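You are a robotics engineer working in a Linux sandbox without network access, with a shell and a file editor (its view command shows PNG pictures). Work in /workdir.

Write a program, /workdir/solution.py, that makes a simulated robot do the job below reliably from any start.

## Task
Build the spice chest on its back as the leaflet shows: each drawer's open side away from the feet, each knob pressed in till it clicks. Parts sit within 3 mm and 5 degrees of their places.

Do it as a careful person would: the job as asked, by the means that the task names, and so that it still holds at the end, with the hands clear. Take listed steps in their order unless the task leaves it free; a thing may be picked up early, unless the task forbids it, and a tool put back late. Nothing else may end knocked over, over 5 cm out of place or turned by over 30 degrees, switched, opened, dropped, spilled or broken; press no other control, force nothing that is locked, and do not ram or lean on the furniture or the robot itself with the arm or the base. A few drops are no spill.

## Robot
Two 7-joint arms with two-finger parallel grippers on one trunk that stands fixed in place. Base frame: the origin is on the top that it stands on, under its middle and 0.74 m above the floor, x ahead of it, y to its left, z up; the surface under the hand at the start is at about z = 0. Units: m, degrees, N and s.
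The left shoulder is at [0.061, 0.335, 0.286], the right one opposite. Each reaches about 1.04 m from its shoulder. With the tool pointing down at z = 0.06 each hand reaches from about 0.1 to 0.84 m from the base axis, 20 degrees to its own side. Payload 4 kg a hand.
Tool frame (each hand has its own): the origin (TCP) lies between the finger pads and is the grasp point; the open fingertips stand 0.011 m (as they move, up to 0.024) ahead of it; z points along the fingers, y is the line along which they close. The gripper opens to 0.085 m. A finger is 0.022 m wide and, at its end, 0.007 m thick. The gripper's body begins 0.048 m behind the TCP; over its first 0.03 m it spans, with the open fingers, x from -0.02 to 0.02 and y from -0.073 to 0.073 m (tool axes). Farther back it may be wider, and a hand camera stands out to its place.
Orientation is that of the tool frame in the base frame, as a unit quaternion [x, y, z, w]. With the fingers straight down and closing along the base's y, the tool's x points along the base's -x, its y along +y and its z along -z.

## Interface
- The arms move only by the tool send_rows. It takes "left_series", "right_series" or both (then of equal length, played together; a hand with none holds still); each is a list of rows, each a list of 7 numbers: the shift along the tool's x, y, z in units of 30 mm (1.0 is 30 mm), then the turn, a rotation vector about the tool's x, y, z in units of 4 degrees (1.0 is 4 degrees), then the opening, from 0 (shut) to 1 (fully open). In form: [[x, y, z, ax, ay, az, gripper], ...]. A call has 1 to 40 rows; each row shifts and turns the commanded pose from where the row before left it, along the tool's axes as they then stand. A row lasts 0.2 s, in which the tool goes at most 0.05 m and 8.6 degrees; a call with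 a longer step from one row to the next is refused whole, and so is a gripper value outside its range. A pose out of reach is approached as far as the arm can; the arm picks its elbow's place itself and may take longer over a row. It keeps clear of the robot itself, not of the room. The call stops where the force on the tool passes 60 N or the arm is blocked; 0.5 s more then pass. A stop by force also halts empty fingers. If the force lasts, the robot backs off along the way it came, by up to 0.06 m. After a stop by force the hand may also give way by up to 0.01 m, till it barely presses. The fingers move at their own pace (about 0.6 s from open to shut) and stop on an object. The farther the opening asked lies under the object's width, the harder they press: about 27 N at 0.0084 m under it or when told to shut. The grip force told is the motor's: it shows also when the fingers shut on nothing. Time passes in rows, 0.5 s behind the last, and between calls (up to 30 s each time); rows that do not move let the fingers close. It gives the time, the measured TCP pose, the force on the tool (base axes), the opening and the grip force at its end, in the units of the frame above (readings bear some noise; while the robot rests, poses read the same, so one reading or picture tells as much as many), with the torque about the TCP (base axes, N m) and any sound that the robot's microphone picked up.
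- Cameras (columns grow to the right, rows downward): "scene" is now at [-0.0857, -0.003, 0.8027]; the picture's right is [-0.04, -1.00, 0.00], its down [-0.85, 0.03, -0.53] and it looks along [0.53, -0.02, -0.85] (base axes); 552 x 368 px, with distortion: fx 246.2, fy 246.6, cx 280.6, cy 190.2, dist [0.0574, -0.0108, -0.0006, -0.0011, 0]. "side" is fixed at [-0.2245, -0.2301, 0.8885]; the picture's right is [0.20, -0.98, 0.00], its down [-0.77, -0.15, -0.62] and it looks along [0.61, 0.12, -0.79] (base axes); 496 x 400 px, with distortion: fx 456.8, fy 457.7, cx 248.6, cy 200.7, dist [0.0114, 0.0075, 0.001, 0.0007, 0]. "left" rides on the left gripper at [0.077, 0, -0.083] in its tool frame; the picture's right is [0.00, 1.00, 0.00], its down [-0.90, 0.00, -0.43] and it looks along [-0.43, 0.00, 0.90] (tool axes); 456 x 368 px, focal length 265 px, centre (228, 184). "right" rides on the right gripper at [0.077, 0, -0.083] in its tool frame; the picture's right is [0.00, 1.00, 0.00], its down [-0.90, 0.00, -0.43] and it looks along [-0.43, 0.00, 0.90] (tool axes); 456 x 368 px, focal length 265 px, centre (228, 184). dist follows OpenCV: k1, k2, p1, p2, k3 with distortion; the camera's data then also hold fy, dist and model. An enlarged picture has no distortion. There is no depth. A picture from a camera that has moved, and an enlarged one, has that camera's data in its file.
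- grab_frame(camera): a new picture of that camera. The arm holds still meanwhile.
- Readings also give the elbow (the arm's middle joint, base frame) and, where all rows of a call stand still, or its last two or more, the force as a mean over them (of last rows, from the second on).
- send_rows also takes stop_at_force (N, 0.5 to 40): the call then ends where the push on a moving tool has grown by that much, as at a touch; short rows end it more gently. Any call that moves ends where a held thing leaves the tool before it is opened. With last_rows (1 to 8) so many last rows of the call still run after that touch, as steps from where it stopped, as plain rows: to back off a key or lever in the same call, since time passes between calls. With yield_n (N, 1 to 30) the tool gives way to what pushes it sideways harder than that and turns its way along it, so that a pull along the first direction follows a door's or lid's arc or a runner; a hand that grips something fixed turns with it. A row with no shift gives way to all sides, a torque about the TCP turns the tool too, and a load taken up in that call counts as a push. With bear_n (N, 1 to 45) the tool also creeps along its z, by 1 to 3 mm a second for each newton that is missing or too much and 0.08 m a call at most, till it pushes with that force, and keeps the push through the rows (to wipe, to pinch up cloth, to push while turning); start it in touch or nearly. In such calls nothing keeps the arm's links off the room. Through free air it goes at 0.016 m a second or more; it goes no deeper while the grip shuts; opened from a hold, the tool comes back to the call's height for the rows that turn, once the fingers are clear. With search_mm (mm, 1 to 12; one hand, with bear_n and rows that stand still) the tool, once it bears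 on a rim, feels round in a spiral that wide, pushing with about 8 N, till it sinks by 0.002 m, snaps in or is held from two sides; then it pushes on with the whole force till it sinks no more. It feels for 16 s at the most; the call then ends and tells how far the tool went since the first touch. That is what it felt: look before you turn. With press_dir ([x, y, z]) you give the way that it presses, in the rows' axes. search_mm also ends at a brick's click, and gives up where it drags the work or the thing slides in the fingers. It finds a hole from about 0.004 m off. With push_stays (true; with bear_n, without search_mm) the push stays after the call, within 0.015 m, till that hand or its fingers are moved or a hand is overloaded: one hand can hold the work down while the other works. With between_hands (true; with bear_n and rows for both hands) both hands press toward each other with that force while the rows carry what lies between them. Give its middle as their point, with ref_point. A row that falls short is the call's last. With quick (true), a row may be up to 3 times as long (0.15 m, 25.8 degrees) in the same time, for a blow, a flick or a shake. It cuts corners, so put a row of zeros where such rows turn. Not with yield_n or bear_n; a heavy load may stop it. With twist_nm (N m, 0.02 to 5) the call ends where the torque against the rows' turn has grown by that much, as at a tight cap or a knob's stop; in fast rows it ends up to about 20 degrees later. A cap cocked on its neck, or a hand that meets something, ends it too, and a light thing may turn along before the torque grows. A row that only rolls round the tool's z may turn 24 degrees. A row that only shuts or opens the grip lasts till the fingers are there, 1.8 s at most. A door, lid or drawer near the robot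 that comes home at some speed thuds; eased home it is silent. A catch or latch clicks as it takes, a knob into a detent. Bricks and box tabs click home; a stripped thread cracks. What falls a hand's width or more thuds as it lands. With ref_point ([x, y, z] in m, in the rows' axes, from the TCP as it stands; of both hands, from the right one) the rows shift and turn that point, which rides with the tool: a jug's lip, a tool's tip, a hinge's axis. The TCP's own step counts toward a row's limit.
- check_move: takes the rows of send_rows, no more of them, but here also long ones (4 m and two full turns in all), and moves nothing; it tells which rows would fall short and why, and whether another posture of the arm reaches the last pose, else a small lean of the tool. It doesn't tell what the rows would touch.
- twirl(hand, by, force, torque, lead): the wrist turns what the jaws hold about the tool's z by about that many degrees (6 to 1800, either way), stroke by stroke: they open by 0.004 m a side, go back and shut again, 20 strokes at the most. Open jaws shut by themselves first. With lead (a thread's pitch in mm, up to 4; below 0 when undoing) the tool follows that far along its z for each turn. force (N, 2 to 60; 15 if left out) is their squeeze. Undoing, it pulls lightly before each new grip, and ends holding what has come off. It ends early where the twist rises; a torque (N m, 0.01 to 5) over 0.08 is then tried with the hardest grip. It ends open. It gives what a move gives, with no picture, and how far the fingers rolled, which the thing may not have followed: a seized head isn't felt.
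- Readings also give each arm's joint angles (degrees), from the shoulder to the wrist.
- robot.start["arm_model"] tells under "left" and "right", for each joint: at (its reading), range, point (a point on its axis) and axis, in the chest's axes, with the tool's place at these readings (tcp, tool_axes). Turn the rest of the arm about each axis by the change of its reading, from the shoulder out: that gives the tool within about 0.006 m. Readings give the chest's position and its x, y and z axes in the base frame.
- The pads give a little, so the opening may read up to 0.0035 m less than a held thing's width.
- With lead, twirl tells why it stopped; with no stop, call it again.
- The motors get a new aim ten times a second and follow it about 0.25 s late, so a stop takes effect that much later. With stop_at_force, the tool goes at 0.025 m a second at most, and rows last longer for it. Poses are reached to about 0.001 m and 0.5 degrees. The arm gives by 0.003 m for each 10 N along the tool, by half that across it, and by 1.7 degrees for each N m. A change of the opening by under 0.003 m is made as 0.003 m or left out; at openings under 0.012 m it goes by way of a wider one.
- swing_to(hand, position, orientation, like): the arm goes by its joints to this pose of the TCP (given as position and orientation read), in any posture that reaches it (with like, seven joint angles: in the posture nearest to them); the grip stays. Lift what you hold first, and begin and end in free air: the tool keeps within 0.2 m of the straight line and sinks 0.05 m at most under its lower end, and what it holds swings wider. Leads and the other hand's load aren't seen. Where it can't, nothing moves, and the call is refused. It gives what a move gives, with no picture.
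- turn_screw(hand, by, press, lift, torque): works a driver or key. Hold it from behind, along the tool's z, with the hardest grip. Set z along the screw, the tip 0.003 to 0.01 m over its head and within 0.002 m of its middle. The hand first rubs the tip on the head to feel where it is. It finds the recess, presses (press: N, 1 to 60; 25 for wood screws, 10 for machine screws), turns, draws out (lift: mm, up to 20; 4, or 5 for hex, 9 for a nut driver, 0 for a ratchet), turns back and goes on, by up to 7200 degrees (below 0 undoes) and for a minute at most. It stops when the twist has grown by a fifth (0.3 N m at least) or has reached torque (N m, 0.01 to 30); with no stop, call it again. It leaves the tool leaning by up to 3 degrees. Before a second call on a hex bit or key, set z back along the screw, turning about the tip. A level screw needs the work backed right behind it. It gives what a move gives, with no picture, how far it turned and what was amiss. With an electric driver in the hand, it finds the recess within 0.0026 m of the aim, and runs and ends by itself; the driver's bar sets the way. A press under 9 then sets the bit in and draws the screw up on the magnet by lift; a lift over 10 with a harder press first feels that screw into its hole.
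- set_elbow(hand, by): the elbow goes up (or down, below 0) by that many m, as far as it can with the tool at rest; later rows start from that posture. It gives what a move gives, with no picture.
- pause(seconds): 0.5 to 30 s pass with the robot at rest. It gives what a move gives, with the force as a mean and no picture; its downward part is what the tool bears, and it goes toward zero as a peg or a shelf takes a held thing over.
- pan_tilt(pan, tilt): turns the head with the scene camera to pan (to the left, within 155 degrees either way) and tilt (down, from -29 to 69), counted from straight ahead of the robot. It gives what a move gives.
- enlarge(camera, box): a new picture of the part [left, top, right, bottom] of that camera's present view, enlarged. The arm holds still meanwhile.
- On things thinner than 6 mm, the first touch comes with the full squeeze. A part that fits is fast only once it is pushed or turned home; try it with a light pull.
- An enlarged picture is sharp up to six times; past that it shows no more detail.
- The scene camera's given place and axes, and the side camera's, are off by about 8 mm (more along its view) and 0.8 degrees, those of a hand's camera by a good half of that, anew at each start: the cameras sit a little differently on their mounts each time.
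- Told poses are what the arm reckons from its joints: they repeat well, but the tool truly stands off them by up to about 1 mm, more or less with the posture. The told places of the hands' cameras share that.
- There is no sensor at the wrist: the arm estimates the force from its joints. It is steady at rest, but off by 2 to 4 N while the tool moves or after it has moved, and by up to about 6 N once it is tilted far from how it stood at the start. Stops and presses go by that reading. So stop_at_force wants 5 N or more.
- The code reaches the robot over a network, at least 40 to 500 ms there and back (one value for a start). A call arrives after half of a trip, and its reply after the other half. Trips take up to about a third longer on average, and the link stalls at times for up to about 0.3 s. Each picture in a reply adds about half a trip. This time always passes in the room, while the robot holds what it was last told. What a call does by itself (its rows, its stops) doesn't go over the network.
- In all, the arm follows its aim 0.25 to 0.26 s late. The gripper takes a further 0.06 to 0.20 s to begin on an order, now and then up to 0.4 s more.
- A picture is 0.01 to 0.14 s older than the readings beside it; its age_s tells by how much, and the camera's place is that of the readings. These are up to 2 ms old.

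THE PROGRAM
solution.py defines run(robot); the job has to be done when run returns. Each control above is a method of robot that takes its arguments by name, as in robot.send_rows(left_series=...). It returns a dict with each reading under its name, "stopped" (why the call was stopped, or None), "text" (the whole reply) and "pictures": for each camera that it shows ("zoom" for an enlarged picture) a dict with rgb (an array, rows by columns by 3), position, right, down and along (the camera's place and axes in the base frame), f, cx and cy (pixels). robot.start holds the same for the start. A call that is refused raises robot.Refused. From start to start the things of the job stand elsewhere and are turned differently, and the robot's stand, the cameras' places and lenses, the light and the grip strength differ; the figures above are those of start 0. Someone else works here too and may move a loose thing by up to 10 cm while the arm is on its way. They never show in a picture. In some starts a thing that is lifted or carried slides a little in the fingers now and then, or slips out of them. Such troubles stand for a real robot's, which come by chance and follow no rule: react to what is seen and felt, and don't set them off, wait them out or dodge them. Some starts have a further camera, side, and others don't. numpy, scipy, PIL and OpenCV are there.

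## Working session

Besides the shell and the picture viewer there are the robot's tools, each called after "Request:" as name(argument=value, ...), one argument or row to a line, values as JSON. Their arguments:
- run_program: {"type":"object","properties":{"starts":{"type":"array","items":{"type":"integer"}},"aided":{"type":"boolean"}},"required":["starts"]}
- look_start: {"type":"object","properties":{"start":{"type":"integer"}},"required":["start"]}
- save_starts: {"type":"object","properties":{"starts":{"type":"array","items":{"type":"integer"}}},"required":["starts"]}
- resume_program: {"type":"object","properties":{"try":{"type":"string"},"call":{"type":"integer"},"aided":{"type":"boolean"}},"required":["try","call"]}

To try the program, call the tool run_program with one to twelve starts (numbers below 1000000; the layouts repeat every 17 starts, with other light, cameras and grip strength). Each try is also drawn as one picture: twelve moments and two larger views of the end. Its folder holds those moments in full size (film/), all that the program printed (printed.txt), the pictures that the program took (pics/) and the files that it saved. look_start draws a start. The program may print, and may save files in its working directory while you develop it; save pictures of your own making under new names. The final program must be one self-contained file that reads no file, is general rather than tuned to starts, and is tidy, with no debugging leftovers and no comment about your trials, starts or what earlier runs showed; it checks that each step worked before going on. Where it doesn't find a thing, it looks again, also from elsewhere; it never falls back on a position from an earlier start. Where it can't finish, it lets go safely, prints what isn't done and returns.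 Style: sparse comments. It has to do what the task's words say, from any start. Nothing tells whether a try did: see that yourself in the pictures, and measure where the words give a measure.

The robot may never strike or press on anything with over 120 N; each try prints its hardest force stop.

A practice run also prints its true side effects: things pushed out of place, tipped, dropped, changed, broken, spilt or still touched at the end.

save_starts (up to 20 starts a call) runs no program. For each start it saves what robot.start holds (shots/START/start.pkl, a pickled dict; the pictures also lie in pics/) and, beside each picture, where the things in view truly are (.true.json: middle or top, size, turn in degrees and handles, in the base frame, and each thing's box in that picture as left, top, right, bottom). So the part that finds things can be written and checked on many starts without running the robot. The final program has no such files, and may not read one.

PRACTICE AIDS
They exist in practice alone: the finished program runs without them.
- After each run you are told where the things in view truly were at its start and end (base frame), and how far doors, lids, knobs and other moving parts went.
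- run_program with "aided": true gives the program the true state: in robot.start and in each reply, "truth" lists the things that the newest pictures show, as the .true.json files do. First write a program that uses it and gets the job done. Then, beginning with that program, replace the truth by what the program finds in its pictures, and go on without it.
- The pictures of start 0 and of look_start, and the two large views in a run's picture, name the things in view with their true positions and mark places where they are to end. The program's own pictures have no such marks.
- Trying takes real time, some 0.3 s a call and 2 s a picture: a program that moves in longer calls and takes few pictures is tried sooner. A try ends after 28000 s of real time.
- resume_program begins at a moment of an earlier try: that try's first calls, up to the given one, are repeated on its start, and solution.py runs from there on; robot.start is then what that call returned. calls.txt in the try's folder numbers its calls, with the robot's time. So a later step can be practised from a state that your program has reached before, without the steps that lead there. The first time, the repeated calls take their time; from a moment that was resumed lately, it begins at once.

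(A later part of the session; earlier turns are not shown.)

View /tmp/m.png

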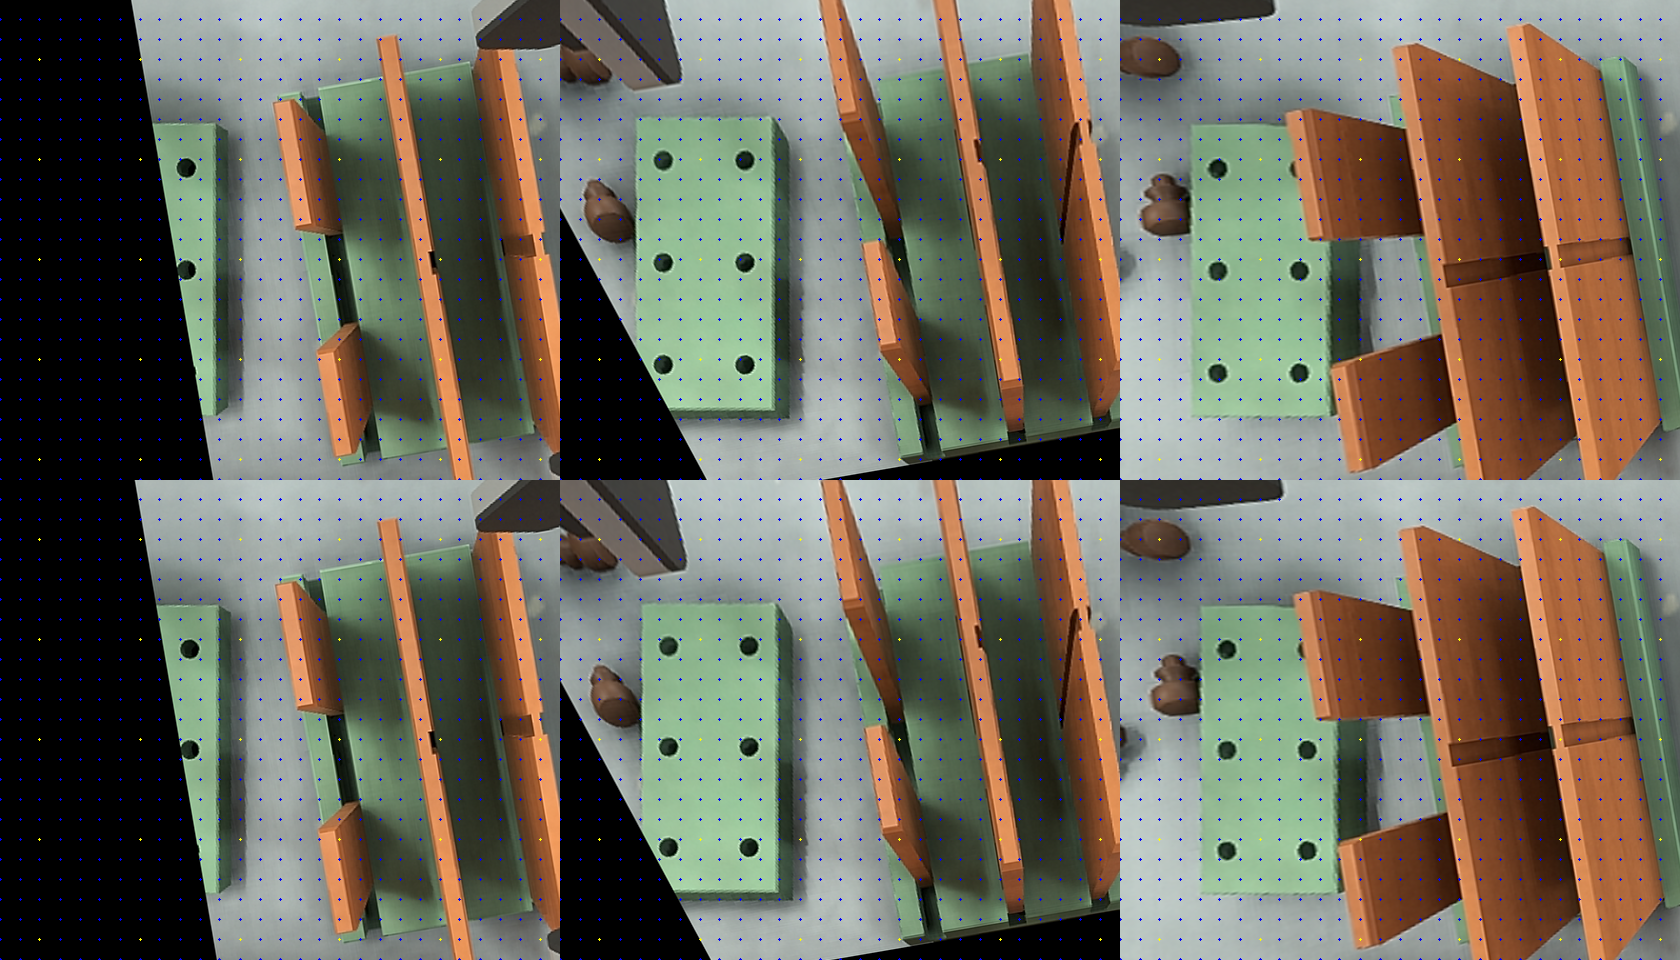

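```bash
cd /workdir && ls && wc -l src/* && cat src/a_geom.py src/b_shapes.py
```

```text
build.sh
core.py
dev.py
ef.py
kin.py
m2.py
m3.py
m4.py
m5.py
m6.py
m_carc.py
mont.py
pics
probe_lib.py
runs
shots
solution.py
src
start0
summ.py
t_scene.py
  109 src/a_geom.py
  173 src/b_shapes.py
  134 src/c_arm.py
  251 src/d_vision.py
  667 total
"""Builds the spice chest: shelves, dividers, drawers and knobs, in the leaflet's order."""
import itertools

import cv2
import numpy as np
from scipy.spatial.transform import Rotation

norm = np.linalg.norm


class Trouble(Exception):
    """A step did not work out."""


# ---------------------------------------------------------------- poses

def rigid(R=np.eye(3), t=(0, 0, 0)):
    T = np.eye(4)
    T[:3, :3], T[:3, 3] = R, t
    return T


def shift(x=0.0, y=0.0, z=0.0):
    return rigid(t=(x, y, z))


def twist(v):
    return rigid(cv2.Rodrigues(np.array(v[3:], float))[0], v[:3])


def untwist(T):
    return np.r_[T[:3, 3], Rotation.from_matrix(T[:3, :3]).as_rotvec()]


def spin(axis, degrees):
    return twist(np.eye(6)[3 + 'xyz'.index(axis)] * np.radians(degrees))


def flat(x, y, yaw=0.0, z=0.0):
    return shift(x, y, z) @ spin('z', yaw)


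def inv(T):
    return rigid(T[:3, :3].T, -T[:3, :3].T @ T[:3, 3])


def apply(T, X):
    return np.asarray(X, float) @ T[:3, :3].T + T[:3, 3]


def unit(v):
    return v / np.maximum(norm(v, axis=-1, keepdims=True), 1e-12)


def heading(v):
    return float(np.degrees(np.arctan2(v[1], v[0])))


def gap(A, B):
    v = untwist(inv(A) @ B)
    return norm(v[:3]), np.degrees(norm(v[3:]))


def blend(A, B, share):
    return A @ twist(untwist(inv(A) @ B) * share)


def line(A, B, step=0.015, turn=5.0):
    distance, angle = gap(A, B)
    n = int(np.ceil(max(distance / step, angle / turn, 1)))
    return [blend(A, B, (i + 1) / n) for i in range(n)]


def raised(T, height):
    return shift(z=height) @ T


def facing(yaw, pitch=0.0, roll=0.0):
    """Fingers down; a positive pitch swings them forward and the hand camera low."""
    return spin('z', yaw) @ spin('x', roll) @ spin('y', 180 - pitch)


class Box:
    def __init__(self, T, half):
        self.T, self.half = T, np.array(half, float)

    @staticmethod
    def between(low, high):
        low, high = np.array(low, float), np.array(high, float)
        return Box(shift(*(low + high) / 2), abs(high - low) / 2)

    def moved(self, T):
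        return Box(T @ self.T, self.half)

    def corners(self, grow=0.0):
        return apply(self.T, np.array(list(itertools.product((-1, 1), repeat=3))) * (self.half + grow))

    def distance(self, X):
        d = abs(apply(inv(self.T), X)) - self.half
        return norm(np.maximum(d, 0), axis=-1) + np.minimum(d.max(-1), 0)

    def hides(self, eye, X, grow=-0.0003):
        eye = apply(inv(self.T), eye)
        d = apply(inv(self.T), X) - eye
        d[abs(d) < 1e-9] = 1e-9
        a, b = (-self.half - grow - eye) / d, (self.half + grow - eye) / d
        enter, leave = np.minimum(a, b).max(-1), np.maximum(a, b).min(-1)
        return (enter < leave) & (enter < 1) & (leave > 0)


# ---------------------------------------------------------------- the kit
# A part's frame: origin under its middle, x along it, y toward its open or grooved side.

DEPTH = 0.080
FLOOR = 0.006
RIM = FLOOR + DEPTH
HOLE_RADIUS = 0.0041


def chain(*points):
    return list(zip(points[:-1], points[1:]))


def mirrored(segments):
    return segments + [tuple((-x, y, z) for x, y, z in ends) for ends in segments]


def rectangle(a, b, z):
    return chain((-a, -b, z), (a, -b, z), (a, b, z), (-a, b, z), (-a, -b, z))


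def posts(a, b, low, high):
    return [((x, y, low), (x, y, high)) for x in (-a, a) for y in (-b, b)]


class Shape:
    """Solid boxes for collisions and sight lines, and sampled edges for fitting to pictures."""

    def __init__(self, name, colour, boxes, segments, step=0.003, holes=()):
        self.name, self.colour, self.boxes, self.holes = name, colour, boxes, holes
        corners = np.concatenate([box.corners() for box in boxes])
        self.bounds = Box.between(corners.min(0), corners.max(0))
        self.half = self.bounds.half
        points, tangents = [], []
        for a, b in np.array(segments, float):
            n = max(4, int(norm(b - a) / step))
            points.append(a + np.linspace(0.1, 0.9, n)[:, None] * (b - a))
            tangents.append(np.tile(unit(b - a), (n, 1)))
        angle = np.linspace(0, 2 * np.pi, 20, endpoint=False)
        ring = np.stack([np.cos(angle), np.sin(angle), 0 * angle], 1)
        for x in holes:
            points.append(ring * HOLE_RADIUS + (x, 0, DEPTH))
            tangents.append(np.cross((0, 0, 1), ring))
        self.points, self.tangents = np.concatenate(points), np.concatenate(tangents)

    def edges(self, eye):
        seen = ~np.any([box.hides(eye, self.points, -0.0012) for box in self.boxes], axis=0)
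        return self.points[seen], self.tangents[seen]

    def skin(self, step=0.025):
        axes = [np.linspace(-h, h, int(2 * h / step) + 2) for h in self.half]
        grid = np.array(list(itertools.product(*axes)))
        return apply(self.bounds.T, grid[(abs(grid) > self.half - 1e-9).any(1)])


class Turned(Shape):
    """The knob: origin in the middle of the head, z from the peg to the head."""
    PROFILE = np.array([(-25, 0), (-25, 2.6), (-23.5, 3.85), (-16, 3.85), (-16, 7), (-14.5, 7), (-11.8, 5),
                        (-7.5, 5), (-5, 9.3), (-3, 10), (3, 10), (5.7, 8.4), (7, 4), (7, 0)]) / 1000

    def __init__(self):
        self.name, self.colour, self.holes = 'knob', 'brown', ()
        self.boxes = [Box.between((-0.009, -0.009, -0.006), (0.009, 0.009, 0.007)),
                      Box.between((-0.005, -0.005, -0.025), (0.005, 0.005, -0.006))]
        self.bounds = Box.between((-0.01, -0.01, -0.025), (0.01, 0.01, 0.007))
        self.half = self.bounds.half

    def inside(self, X):
        height, radius = self.PROFILE.T
        return np.hypot(X[..., 0], X[..., 1]) < np.interp(X[..., 2], height + 1e-7 * np.arange(len(height)), radius)

    def edges(self, eye):
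        points, tangents = [], []
        for (z0, r0), (z1, r1) in chain(*self.PROFILE):
            if r1 > 0:
                angle = np.linspace(0, 2 * np.pi, int(r1 * 9000), endpoint=False)
                ring = np.stack([np.cos(angle), np.sin(angle), 0 * angle], 1)
                points.append(ring * r1 + (0, 0, z1))
                tangents.append(np.cross((0, 0, 1), ring))
            cosine = (r0 + (r0 - r1) / max(z1 - z0, 1e-9) * (z0 - eye[2])) / max(np.hypot(*eye[:2]), 1e-6)
            if z1 > z0 and abs(cosine) < 1:
                for angle in np.arctan2(eye[1], eye[0]) + np.arccos(cosine) * np.array([-1, 1]):
                    a, b = (np.array([r * np.cos(angle), r * np.sin(angle), z]) for z, r in ((z0, r0), (z1, r1)))
                    n = max(2, int(norm(b - a) / 0.0007))
                    points.append(a + np.linspace(0.2, 0.8, n)[:, None] * (b - a))
                    tangents.append(np.tile(unit(b - a), (n, 1)))
        points, tangents = np.concatenate(points), np.concatenate(tangents)
        rays = unit(points - eye)
        across = unit(np.cross(rays, tangents))
        along = rays[:, None] * np.linspace(-0.025, 0.025, 81)[:, None]
        free = [~self.inside((points + side * 0.0001 * across)[:, None] + along).any(1) for side in (-1, 1)]
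        outline = free[0] != free[1]
        return points[outline], tangents[outline]


def board(name, length, notches=()):
    a, b, top = length / 2, 0.004, DEPTH - 0.0015
    spans = [(0.006, a - 0.002)] if notches else [(0, a - 0.002)]
    segments = [((x0, y, top), (x1, y, top)) for x0, x1 in spans for y in (-b, b)]
    segments += [((a, -0.003, top), (a, 0.003, top))] + [((a, y, 0.03), (a, y, top)) for y in (-b, b)]
    shape = Shape(name, 'red', [Box.between((-a, -b, 0), (a, b, DEPTH))], mirrored(segments))
    shape.notches = notches
    return shape


def drawer(name, length, height, holes):
    a, b, top = length / 2, height / 2, DEPTH - 0.001
    return Shape(name, 'pale', [Box.between((-a, -b, 0), (a, b, DEPTH))],
                 rectangle(a, b, top) + posts(a, b, 0.008, top), holes=holes)


def slab(name, a, b, height):
    return Shape(name, 'green', [Box.between((-a, -b, 0), (a, b, height))], rectangle(a, b, height - 0.0005))


def carcass():
    a, outer, low, high, crown, plinth = 0.0828, 0.0949, -0.0693, 0.0784, 0.094, 0.0895
    walls = [((a, -0.0814, 0), (outer, 0.09, RIM)), ((-outer, -0.0814, 0), (-a, 0.09, RIM)),
             ((-outer, -0.0814, 0), (outer, low, RIM)), ((-outer, high, 0), (outer, 0.09, RIM)),
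             ((-outer, -0.0814, 0), (outer, 0.09, FLOOR)), ((-0.102, 0.092, 0), (0.102, 0.1014, crown)),
             ((-0.099, -0.0894, 0), (0.099, -0.0814, plinth)), ((0.063, -0.1014, 0), (0.097, -0.0894, plinth)),
             ((-0.097, -0.1014, 0), (-0.063, -0.0894, plinth))]
    segments = chain((0, low, RIM), (a, low, RIM), (a, -0.019, RIM))
    segments += chain((a, 0.044, RIM), (a, high, RIM), (0.005, high, RIM))
    segments += chain((0, -0.0894, plinth), (0.058, -0.0894, plinth), (0.065, -0.1014, plinth),
                      (0.096, -0.1014, plinth), (0.0991, -0.0894, plinth))
    segments += [((a, -0.008, RIM), (a, 0.033, RIM)), ((0, -0.0894, 0), (0.058, -0.0894, 0))]
    segments += [((outer, -0.08, z), (outer, 0.088, z)) for z in (0, RIM)]
    segments += [((0, 0.1014, z), (0.104, 0.1014, z)) for z in (0, crown)]
    return Shape('carcass', 'red', [Box.between(*wall) for wall in walls], mirrored(segments), step=0.004)


def easel():
    """The leaflet on its stand: origin in the middle of its lower edge, leaning back toward +x."""
    lean, length, a = spin('y', -60), 0.297, 0.21
    sheet = Box.between((0, -a, -0.004), (length, a, 0)).moved(lean)
    outline = chain(*apply(lean, [(0, -a, 0), (0, a, 0), (length, a, 0), (length, -a, 0), (0, -a, 0)]))
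    return Shape('leaflet', None, [sheet, Box.between((0, -a, 0), (0.16, a, 0.004))], outline, step=0.012)


CARCASS, EASEL, KNOB = carcass(), easel(), Turned()
RACK, BLOCK = slab('rack', 0.0915, 0.057, 0.02), slab('knob block', 0.07, 0.033, 0.02)
SINGLE_SHELF = board('single groove shelf', 0.173, (1,))
DOUBLE_SHELF = board('double groove shelf', 0.173, (-1, 1))
WIDE_DIVIDER, NARROW_DIVIDER = board('wide divider', 0.048), board('narrow divider', 0.040)
LONG_DRAWER = drawer('long drawer', 0.1646, 0.051, (-0.0433, 0.0433))
DEEP_DRAWER = drawer('deep drawer', 0.078, 0.043, (0,))
SHALLOW_DRAWER = drawer('shallow drawer', 0.078, 0.035, (0,))
BOARDS = (SINGLE_SHELF, DOUBLE_SHELF, WIDE_DIVIDER, NARROW_DIVIDER)
DRAWERS = (LONG_DRAWER, DEEP_DRAWER, SHALLOW_DRAWER)

# The leaflet's steps: each part and its place in the carcass, whose feet lie toward -y.
STEPS = [(SINGLE_SHELF, flat(0, -0.0134, 0, FLOOR)), (DOUBLE_SHELF, flat(0, 0.0385, 0, FLOOR)),
         (WIDE_DIVIDER, flat(0, 0.0126, 90, FLOOR)), (NARROW_DIVIDER, flat(0, 0.0607, 90, FLOOR)),
         (LONG_DRAWER, flat(0, -0.0434, 0, FLOOR)),
         (DEEP_DRAWER, flat(-0.0434, 0.0126, 0, FLOOR)), (DEEP_DRAWER, flat(0.0434, 0.0126, 0, FLOOR)),
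         (SHALLOW_DRAWER, flat(-0.0434, 0.0605, 0, FLOOR)), (SHALLOW_DRAWER, flat(0.0434, 0.0605, 0, FLOOR))]


class Thing:
    def __init__(self, shape, T):
        self.shape, self.T = shape, T
        self.seat = None
        self.known = False

    @property
    def middle(self):
        return (self.T @ self.shape.bounds.T)[:3, 3]

    def boxes(self):
        return [box.moved(self.T) for box in self.shape.boxes]
```

```bash
cd /workdir && cat src/c_arm.py src/d_vision.py
```

```text
# ---------------------------------------------------------------- the arms

FULL_OPENING = 0.085
CAMERA = rigid(np.array([[0, 1, 0], [-0.9018, 0, -0.4322], [-0.4322, 0, 0.9018]]).T, (0.077, 0, -0.083))
MAST = np.array([(-0.012 - 0.09 * z, 0, z, 0.045) for z in np.arange(0.03, 0.9, 0.05)])
BODY_SPHERES = [(0, -0.015, -0.07, 0.024), (0, 0.015, -0.07, 0.024), (0, 0, -0.115, 0.043), (0, 0, -0.16, 0.042),
                (0, 0, -0.2, 0.042), (0, 0, -0.25, 0.046), (0, 0, -0.305, 0.052), (-0.042, 0, -0.1, 0.024),
                (0.082, 0, -0.098, 0.022), (0.055, 0, -0.112, 0.012), (0.06, -0.028, -0.152, 0.026),
                (0.06, 0.028, -0.152, 0.026)]


def fingertip(opening):
    """How far the fingertips stand ahead of the TCP."""
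    return np.sqrt(0.0571 ** 2 - (opening / 2 - 0.0055) ** 2) - 0.0328


def hand_spheres(opening):
    """Rows of x, y, z, radius and the wanted room, in the tool frame."""
    tip, y = fingertip(opening), opening / 2
    finger = [(x, y + 0.0035, tip - back, 0.0035, 0.002) for x in (-0.008, 0.008) for back in (0.003, 0.013, 0.025)]
    finger += [(0, y + 0.0035, tip - 0.003, 0.0035, 0.002), (0, y + 0.0065, tip - 0.014, 0.007, 0.002),
               (0, y + 0.0065, tip - 0.028, 0.008, 0.002), (0, y + 0.008, tip - 0.049, 0.016, 0.003),
               (0, y + 0.02, tip - 0.057, 0.014, 0.003), (0, y / 2 + 0.036, -0.056, 0.016, 0.004),
               (0, 0.056, -0.076, 0.017, 0.004)]
    finger = np.array(finger)
    return np.vstack([finger, finger * (1, -1, 1, 1, 1), np.c_[BODY_SPHERES, np.full(len(BODY_SPHERES), 0.008)]])


def finger_boxes(opening):
    tip, y = fingertip(opening), opening / 2
    parts = [((-0.0115, y, tip - 0.038), (0.0115, y + 0.014, tip + 0.001)),
             ((-0.02, y - 0.002, -0.055), (0.02, y + 0.032, tip - 0.037)),
             ((-0.02, min(y, 0.02), -0.062), (0.02, 0.075, tip - 0.055))]
    return [Box.between(np.multiply(a, (1, s, 1)), np.multiply(b, (1, s, 1))) for a, b in parts for s in (-1, 1)]


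class Arm:
    """One arm's kinematics, for many postures at a time, and its present state."""

    def __init__(self, name, start):
        self.name, self.side = name, 1 if name == 'left' else -1
        model = start['arm_model'][name]
        chest = rigid(np.array(start['chest axes']).T, start['chest position'])
        self.zero = np.radians(model['at'])
        self.limits = np.radians(np.array(model['range']) + (6, -6))
        self.limits[3] = np.radians((14, 142))
        self.pivots = apply(chest, model['point'])
        self.axes = unit(np.array(model['axis']) @ chest[:3, :3].T)
        self.rest = chest @ rigid(Rotation.from_matrix(np.array(model['tool_axes']).T).as_matrix(), model['tcp'])
        self.twists = np.zeros((7, 4, 4))
        for X, axis, pivot in zip(self.twists, self.axes, self.pivots):
            X[:3, :3], X[:3, 3] = np.cross(np.eye(3), axis), np.cross(pivot, axis)
        self.base = self.pivots[0] * (1, 1, 0)
        self.column = np.array([(*self.base[:2], z, 0.048) for z in np.arange(0.02, 0.33, 0.03)])
        self.read(start)
        self.aim, self.grip, self.load = self.T, self.opening, None

    def read(self, reply):
        self.T = rigid(Rotation.from_quat(reply[self.name + '_orientation']).as_matrix(), reply[self.name + '_position'])
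        self.q = np.radians(reply[self.name + '_joint angles'])
        self.opening = reply[self.name + '_opening']
        self.force = np.array(reply[self.name + '_force'])

    def forward(self, Q):
        G = np.tile(np.eye(4), (len(Q), 1, 1))
        pivots, axes = [], []
        for X, axis, pivot, angle in zip(self.twists, self.axes, self.pivots, (Q - self.zero).T[:, :, None, None]):
            pivots.append(G[:, :3, :3] @ pivot + G[:, :3, 3])
            axes.append(G[:, :3, :3] @ axis)
            G = G @ (np.eye(4) + np.sin(angle) * X + (1 - np.cos(angle)) * (X @ X))
        return G @ self.rest, np.stack(pivots, 1), np.stack(axes, 1)

    def solve(self, targets, swivel=0.0):
        """Elbow-up postures for the targets with joint 3 at swivel, and which of them are usable."""
        targets = np.array(targets)
        wrist = targets[:, :3, 3] - 0.31 * targets[:, :3, 2] - self.base
        Q = np.tile([0, 0.4, swivel, 1.6, 0, 1.2, 0], (len(targets), 1))
        Q[:, 0] = np.arctan2(wrist[:, 1], wrist[:, 0]) * self.axes[0, 2] + 0.6 * swivel
        T, _, axes = self.forward(Q)
        x, want = T[:, :3, 0], targets[:, :3, 0]
        Q[:, 6] = np.arctan2((np.cross(x, want) * axes[:, 6]).sum(1), (x * want).sum(1))
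        for _ in range(22):
            T, pivots, axes = self.forward(Q)
            turn = Rotation.from_matrix(targets[:, :3, :3] @ T[:, :3, :3].transpose(0, 2, 1)).as_rotvec()
            error = np.c_[targets[:, :3, 3] - T[:, :3, 3], 0.3 * turn]
            if abs(error).max() < 1e-4:
                break
            J = np.concatenate([np.cross(axes, T[:, None, :3, 3] - pivots), 0.3 * axes], 2)
            J[:, 2] = 0
            step = (J @ np.linalg.solve(J.transpose(0, 2, 1) @ J + 1e-4 * np.eye(6), error[..., None]))[..., 0]
            Q += step / np.maximum(abs(step).max(1, keepdims=True) / 0.4, 1)
        Q = (Q + np.pi) % (2 * np.pi) - np.pi
        within = ((Q > self.limits[:, 0]) & (Q < self.limits[:, 1])).all(1)
        return Q, within & (abs(error).max(1) < 5e-4) & (Q[:, 5] > np.radians(14))

    def links(self, pivots):
        """Spheres along the upper arm and the forearm."""
        share = np.linspace(0.15, 1, 7)[:, None]
        spans = [pivots[:, a, None] * (1 - share) + pivots[:, b, None] * share for a, b in ((1, 3), (3, 5))]
        return np.concatenate(spans, 1), np.r_[np.full(7, 0.058), np.linspace(0.052, 0.044, 7)]

    def spheres(self, with_hand=True):
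        centres, radii = self.links(self.forward(self.q[None])[1])
        parts = [self.column, np.c_[centres[0], radii]]
        if with_hand:
            hand = hand_spheres(self.opening)
            parts.append(np.c_[apply(self.T, hand[:, :3]), hand[:, 3]])
        return np.vstack(parts)

    def room(self, Q, opening, boxes, others, load=None):
        """For each posture, the least distance to anything beyond the room wanted; below 0 is too close."""
        T, pivots, _ = self.forward(Q)
        hand = hand_spheres(opening)
        fingers = len(hand) - len(BODY_SPHERES)
        if load is not None:
            hand = np.vstack([hand, np.c_[load, np.tile((0, 0.012), (len(load), 1))]])
        links, radii = self.links(pivots)
        on_hand = np.einsum('nij,mj->nmi', T[:, :3, :3], hand[:, :3]) + T[:, None, :3, 3]
        X = np.concatenate([on_hand, links], 1)
        size = np.r_[hand[:, 3] + hand[:, 4], radii + 0.02]
        least = (X[..., 2] - size)[:, fingers:].min(1)
        low, high = X.min((0, 1)) - 0.1, X.max((0, 1)) + 0.1
        for box in boxes:
            corners = box.corners()
            if (corners.min(0) < high).all() and (corners.max(0) > low).all():
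                least = np.minimum(least, (box.distance(X) - size).min(1))
        for spheres, count, extra in ((np.vstack([others, MAST]), len(size), 0.012), (self.column, len(hand), 0.008)):
            squares = (X[:, :count] ** 2).sum(2)[..., None] + (spheres[:, :3] ** 2).sum(1)
            d = np.sqrt(np.maximum(squares - 2 * X[:, :count] @ spheres[:, :3].T, 0))
            least = np.minimum(least, (d - spheres[:, 3] - size[:count, None] - extra).min((1, 2)))
        d = norm(on_hand[:, :, None] - links[:, None, :5], axis=3) - radii[:5] - size[:len(hand), None]
        return np.minimum(least, d.min((1, 2)))


# ---------------------------------------------------------------- pictures

ON_TABLE = (0.01, 0.01, 0.0002, 0.001, 0.001, 0.2)
AREA = (-0.02, -0.66, 1.02, 0.8)


class Camera:
    def __init__(self, name):
        self.name = name
        self.mount = np.eye(4)
        self.doubt = np.repeat((0.008, 0.014) if name == 'scene' else (0.005, 0.008), 3)
        self.tints = []


class View:
    """A picture with its camera's pose, and a mask of where the robot does not stand in the way."""

    def __init__(self, picture, camera, spheres, opening=None):
        self.camera, self.rgb = camera, picture['rgb']
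        axes = np.array([picture['right'], picture['down'], picture['along']], float).T
        self.told = rigid(Rotation.from_matrix(axes).as_matrix(), picture['position'])
        self.f, self.centre = picture['f'], np.array([picture['cx'], picture['cy']]) - 0.5
        self.size = np.array(self.rgb.shape[1::-1])
        self.image = cv2.GaussianBlur(self.rgb.astype(np.float32), (0, 0), 0.7)
        self.tool = self.told @ inv(CAMERA)
        self.fingers = [] if opening is None else [box.moved(self.tool) for box in finger_boxes(opening)]
        self.open = np.ones(self.rgb.shape[:2], np.uint8)
        for x, y, z, radius in np.c_[apply(inv(self.T), spheres[:, :3]), spheres[:, 3]]:
            if z > radius + 0.01 and np.hypot(x, y) < 3 * z:
                u, v = np.array([x, y]) / z * self.f + self.centre
                cv2.circle(self.open, (int(u), int(v)), int(self.f * radius * 1.15 * norm((x, y, z)) / z ** 2), 0, -1)

    @property
    def T(self):
        return self.told @ self.camera.mount

    def project(self, X):
        X = apply(inv(self.T), X)
        return X[..., :2] / np.maximum(X[..., 2:], 0.005) * self.f + self.centre

    def onto(self, pixels, z):
        """Where the pixels' rays meet the level z."""
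        rays = np.c_[(np.array(pixels, float) - self.centre) / self.f, np.ones(len(pixels))] @ self.T[:3, :3].T
        return self.T[:3, 3] + rays * ((z - self.T[2, 3]) / np.minimum(rays[:, 2:], -0.02))

    def sample(self, image, pixels, outside=0.0):
        pixels = np.clip(pixels, -9, 9999).astype(np.float32)
        return cv2.remap(image, pixels[..., 0], pixels[..., 1], cv2.INTER_LINEAR, borderValue=outside)

    def sees(self, X, boxes=()):
        pixels = self.project(X)
        seen = ((pixels > 3) & (pixels < self.size - 4)).all(1) & (self.sample(self.open, pixels[None])[0] > 0)
        for box in list(boxes) + self.fingers:
            seen &= ~box.hides(self.T[:3, 3], X)
        return seen

    def mask(self, boxes=(), grow=0.003):
        mask = self.open.copy()
        for box in list(boxes) + self.fingers:
            corners = box.corners(grow)
            if apply(inv(self.T), corners)[:, 2].min() > 0.01:
                cv2.fillConvexPoly(mask, cv2.convexHull(self.project(corners).round().astype(np.int32)), 0)
        return mask

    def chroma(self):
        light = np.log(self.image + 4)
        return light[..., 0] - light[..., 1], light[..., 1] - light[..., 2], light[..., 1]

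    def learn_tint(self):
        """The bare top's colour, as the commonest pale tint in the working area."""
        grid = np.stack(np.meshgrid(np.arange(0.05, 0.7, 0.008), np.arange(-0.4, 0.55, 0.008), 0), -1).reshape(-1, 3)
        pixels = self.project(grid[self.sees(grid)])
        if len(pixels) > 300:
            tints = np.stack([self.sample(channel, pixels[None])[0] for channel in self.chroma()[:2]], 1)
            tints = tints[norm(tints, axis=1) < 0.3]
            tint = np.median(tints, axis=0)
            for radius in (0.08, 0.05, 0.04):
                tint = np.median(tints[norm(tints - tint, axis=1) < radius], axis=0)
            self.camera.tints.append(tint)

    def colour(self, name):
        red, yellow, light = self.chroma()
        tint = np.median(self.camera.tints, axis=0)
        red, yellow = red - tint[0], yellow - tint[1]
        grey = (abs(red) < 0.09) & (abs(yellow) < 0.08)
        level = np.median(light[grey]) if grey.mean() > 0.05 else np.median(light)
        glare = (self.image[..., 1] > 242) & (light > level + 0.2)
        if name == 'bare':
            return grey & ~glare
        if name == 'green':
            return red < -0.12
        if name == 'red':
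            return (red > 0.38) & (red > 0.8 * yellow)
        if name == 'brown':
            return (red > 0.17) & (red + yellow > 0.3) & (red > 0.75 * yellow)
        return ((yellow > 0.09) & (red > -0.04) & (red < 0.02 + yellow) & (red < 0.5)) | glare

    def find_edges(self, pixels, normals, reach):
        """Offsets along the normals to the best edge within reach, and that edge's contrast."""
        steps = np.arange(-reach - 1, reach + 1.01, 0.5)
        along = normals[:, ::-1] * (-1, 1)
        probes = pixels[:, None] + steps[:, None] * normals[:, None]
        profile = sum(self.sample(self.image, np.clip(probes + side * along[:, None], 0, self.size - 1))
                      for side in (-1.5, 0, 1.5)) / 3
        slope = norm(profile[:, 2:] - profile[:, :-2], axis=2)
        peak = (slope[:, 1:-1] >= slope[:, 2:]) & (slope[:, 1:-1] >= slope[:, :-2])
        merit = peak * np.sqrt(slope[:, 1:-1]) * np.exp(-0.8 * (steps[2:-2] / reach) ** 2)
        best, rows = merit.argmax(1), np.arange(len(slope))
        a, b, c = (slope[rows, best + k] for k in range(3))
        return steps[best + 2] + 0.25 * (a - c) / np.minimum(a - 2 * b + c, -1e-6), b * (merit.max(1) > 0)


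def observe(shape, T, view, boxes, reach):
    """Pairs the shape's visible edge points with edges in the picture."""
    points, tangents = shape.edges(apply(inv(T), view.T[:3, 3]))
    if len(points):
        seen = view.sees(apply(T, points), boxes)
        points, tangents = points[seen], tangents[seen]
    if len(points) < 5:
        return None
    pixels = view.project(apply(T, points))
    along = view.project(apply(T, points + 1e-4 * tangents)) - pixels
    scale = view.f / apply(inv(view.T) @ T, points)[:, 2]
    normals = unit(along)[:, ::-1] * (-1, 1)
    offset, contrast = view.find_edges(pixels, normals, np.clip(np.ceil(reach * np.median(scale)), 2, 40))
    usable = norm(along, axis=1) > 0.25e-4 * scale
    return points[usable], (pixels + offset[:, None] * normals)[usable], normals[usable], contrast[usable] > 3.5


def fit(shape, T, views, boxes=(), reach=0.004, doubt=ON_TABLE, calibrate=()):
    """Moves the shape (and the cameras to calibrate) till its edges lie on the pictures'.

    Returns the pose and the share of its visible edge points that found an edge."""
    prior, share = T, 0.0
    weights = 1 / np.concatenate([doubt] + [camera.doubt for camera in calibrate]) ** 2
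    for factor in (1, 1, 0.7, 0.45, 0.3, 0.2, 0.1):
        pairs = [(view, observe(shape, T, view, boxes, reach * factor)) for view in views]
        pairs = [(view, found) for view, found in pairs if found and found[3].sum() > 3]
        if not pairs:
            return T, 0.0
        for _ in range(3):
            errors, rows = [], []
            for view, (points, targets, normals, found) in pairs:
                points, targets, normals = points[found], targets[found], normals[found]
                relative = inv(view.T) @ T
                X = apply(relative, points)
                errors.append(((X[:, :2] / X[:, 2:] * view.f + view.centre - targets) * normals).sum(1))
                g = view.f / X[:, 2:] * np.c_[normals, -(normals * X[:, :2]).sum(1) / X[:, 2]]
                local = g @ relative[:3, :3]
                rows.append(np.hstack([local, np.cross(points, local)] + [
                    np.c_[g, np.cross(X, g)] * -float(camera is view.camera) for camera in calibrate]))
            error, J = np.concatenate(errors), np.vstack(rows)
            spread = max(0.4, 2 * np.median(abs(error)))
            weight = 1 / (1 + (error / spread) ** 2) ** 2 / (2 * spread) ** 2
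            offset = np.concatenate([untwist(inv(prior) @ T)] + [untwist(camera.mount) for camera in calibrate])
            step = -np.linalg.solve(J.T @ (J * weight[:, None]) + np.diag(weights),
                                    J.T @ (weight * error) + weights * offset).reshape(-1, 6)
            T = T @ twist(step[0])
            for camera, change in zip(calibrate, step[1:]):
                camera.mount = camera.mount @ twist(change)
        slack = np.concatenate([np.full(len(e), max(0.8, 0.0003 * view.f / norm(view.T[:3, 3] - T[:3, 3])))
                                for e, (view, _) in zip(errors, pairs)])
        share = (abs(error) < slack).sum() / sum(len(found[0]) for _, found in pairs)
    return T, share


class Plan:
    """A grid over the top on which the views vote for what stands where."""

    def __init__(self, area=AREA, cell=0.003):
        self.cell, self.corner = cell, np.array(area[:2])
        self.xy = np.stack(np.meshgrid(np.arange(area[0], area[2], cell), np.arange(area[1], area[3], cell)), -1)

    def votes(self, views, colour, heights, boxes=(), grow=0.003):
        """1 where all views show the colour at all the heights, down to -1; 0 where nothing is seen."""
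        yes, seen = 0, 0
        for view in views:
            mask = view.mask(boxes, grow)
            signs = (np.where(view.colour(colour), 1, -1) * mask.astype(int)).astype(np.float32)
            layers = np.array([view.sample(signs, view.project(np.dstack([self.xy, np.full(self.xy.shape[:2], z)])))
                               for z in heights])
            against, weight = (layers < -0.5).any(0), (abs(layers) > 0.5).mean(0)
            seen = seen + np.where(against, 1, weight)
            yes = yes + weight * ~against
        agreed = np.clip((yes / np.maximum(seen, 1e-6) - 0.6) / 0.3, -1, 1)
        return (agreed * np.minimum(seen, 1)).astype(np.float32)

    def matches(self, votes, a, b, least, ring=0.009, turn=3.0):
        """Rectangles of half sizes a and b that are filled and stand free: (score, pose), best first."""
        n = int(np.hypot(a + ring, b + ring) / self.cell) + 1
        rows, columns = np.nonzero(votes > 0.3)
        if not len(rows):
            return []
        window = np.s_[max(rows.min() - n, 0):rows.max() + n, max(columns.min() - n, 0):columns.max() + n]
        votes, xy = votes[window], self.xy[window]
        u, v = np.meshgrid(*[np.arange(-n, n + 1) * self.cell] * 2)
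        best, yaws = np.full(votes.shape, -9.0), np.zeros(votes.shape)
        for yaw in np.arange(0, 180, turn):
            c, s = np.cos(np.radians(yaw)), np.sin(np.radians(yaw))
            out = np.maximum(abs(c * u + s * v) - a, abs(c * v - s * u) - b)
            inner = np.clip(0.5 - out / self.cell, 0, 1)
            outer = np.clip(0.5 - (out - ring) / self.cell, 0, 1) - inner
            kernel = (inner / inner.sum() - outer / outer.sum()) / 2
            score = cv2.filter2D(votes, -1, kernel.astype(np.float32), borderType=cv2.BORDER_CONSTANT)
            yaws[score > best] = yaw
            best = np.maximum(best, score)
        found = []
        while best.max() > least and len(found) < 12:
            peak = np.unravel_index(best.argmax(), best.shape)
            found.append((float(best[peak]), flat(*xy[peak], yaws[peak])))
            best[Box(found[-1][1], (a, b, 1)).distance(np.dstack([xy, 0 * best])) < 0.01] = -9
        return found


def find_carcass(views):
    plan = Plan(cell=0.004)
    fits = []
    for _, T in plan.matches(plan.votes(views, 'red', (0.01, 0.08)), 0.095, 0.095, 0.5, ring=0.016)[:2]:
        for yaw in (0, 90, 180, 270):
            fits.append(fit(CARCASS, T @ spin('z', yaw) @ shift(y=-0.002), views, reach=0.012,
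                            doubt=(0.01, 0.01, 0.008, 0.015, 0.015, 0.1)))
    return max(fits, key=lambda found: found[1], default=(None, 0.0))


def find_easel(views):
    """Tries each long straight line as the leaflet's upper or lower edge."""
    top = EASEL.points[EASEL.points[:, 2].argmax()]
    guesses = []
    for view in views[:1]:
        grey = cv2.cvtColor(view.rgb, cv2.COLOR_RGB2GRAY)
        for ends in cv2.createLineSegmentDetector().detect(grey)[0].reshape(-1, 2, 2):
            for back, z in ((0, 0), (top[0], top[2])):
                a, b = view.onto(ends, z)
                if 0.09 < norm(b - a) < 0.46 and norm(a[:2]) < 1.2 and a[0] > 0:
                    spare = max(0.21 - norm(b - a) / 2, 0) + 0.006
                    guesses += [flat(*(a + b)[:2] / 2, heading(b - a) + turn) @ shift(-back, slide)
                                for turn in (-90, 90) for slide in np.arange(-spare, spare, 0.006)]
    if not guesses:
        return None, 0.0
    guesses = np.array(guesses)
    X, ahead = (np.einsum('nij,mj->nmi', guesses[:, :3, :3], P) + guesses[:, None, :3, 3]
                for P in (EASEL.points[::2], (EASEL.points + 0.001 * EASEL.tangents)[::2]))
    pixels = view.project(X)
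    normals = unit(view.project(ahead) - pixels)[..., ::-1] * (-1, 1)
    step = [view.sample(view.image, pixels + side * 2 * normals) for side in (-1, 1)]
    scores = (np.minimum(norm(step[0] - step[1], axis=2), 40) * (view.sample(view.open, pixels) > 0)).mean(1)
    fits = [fit(EASEL, T, views, reach=0.012, doubt=(0.02, 0.02, 0.005, 0.01, 0.01, 0.1))
            for T in guesses[np.argsort(-scores)[:12]]]
    return max(fits, key=lambda found: found[1])
```

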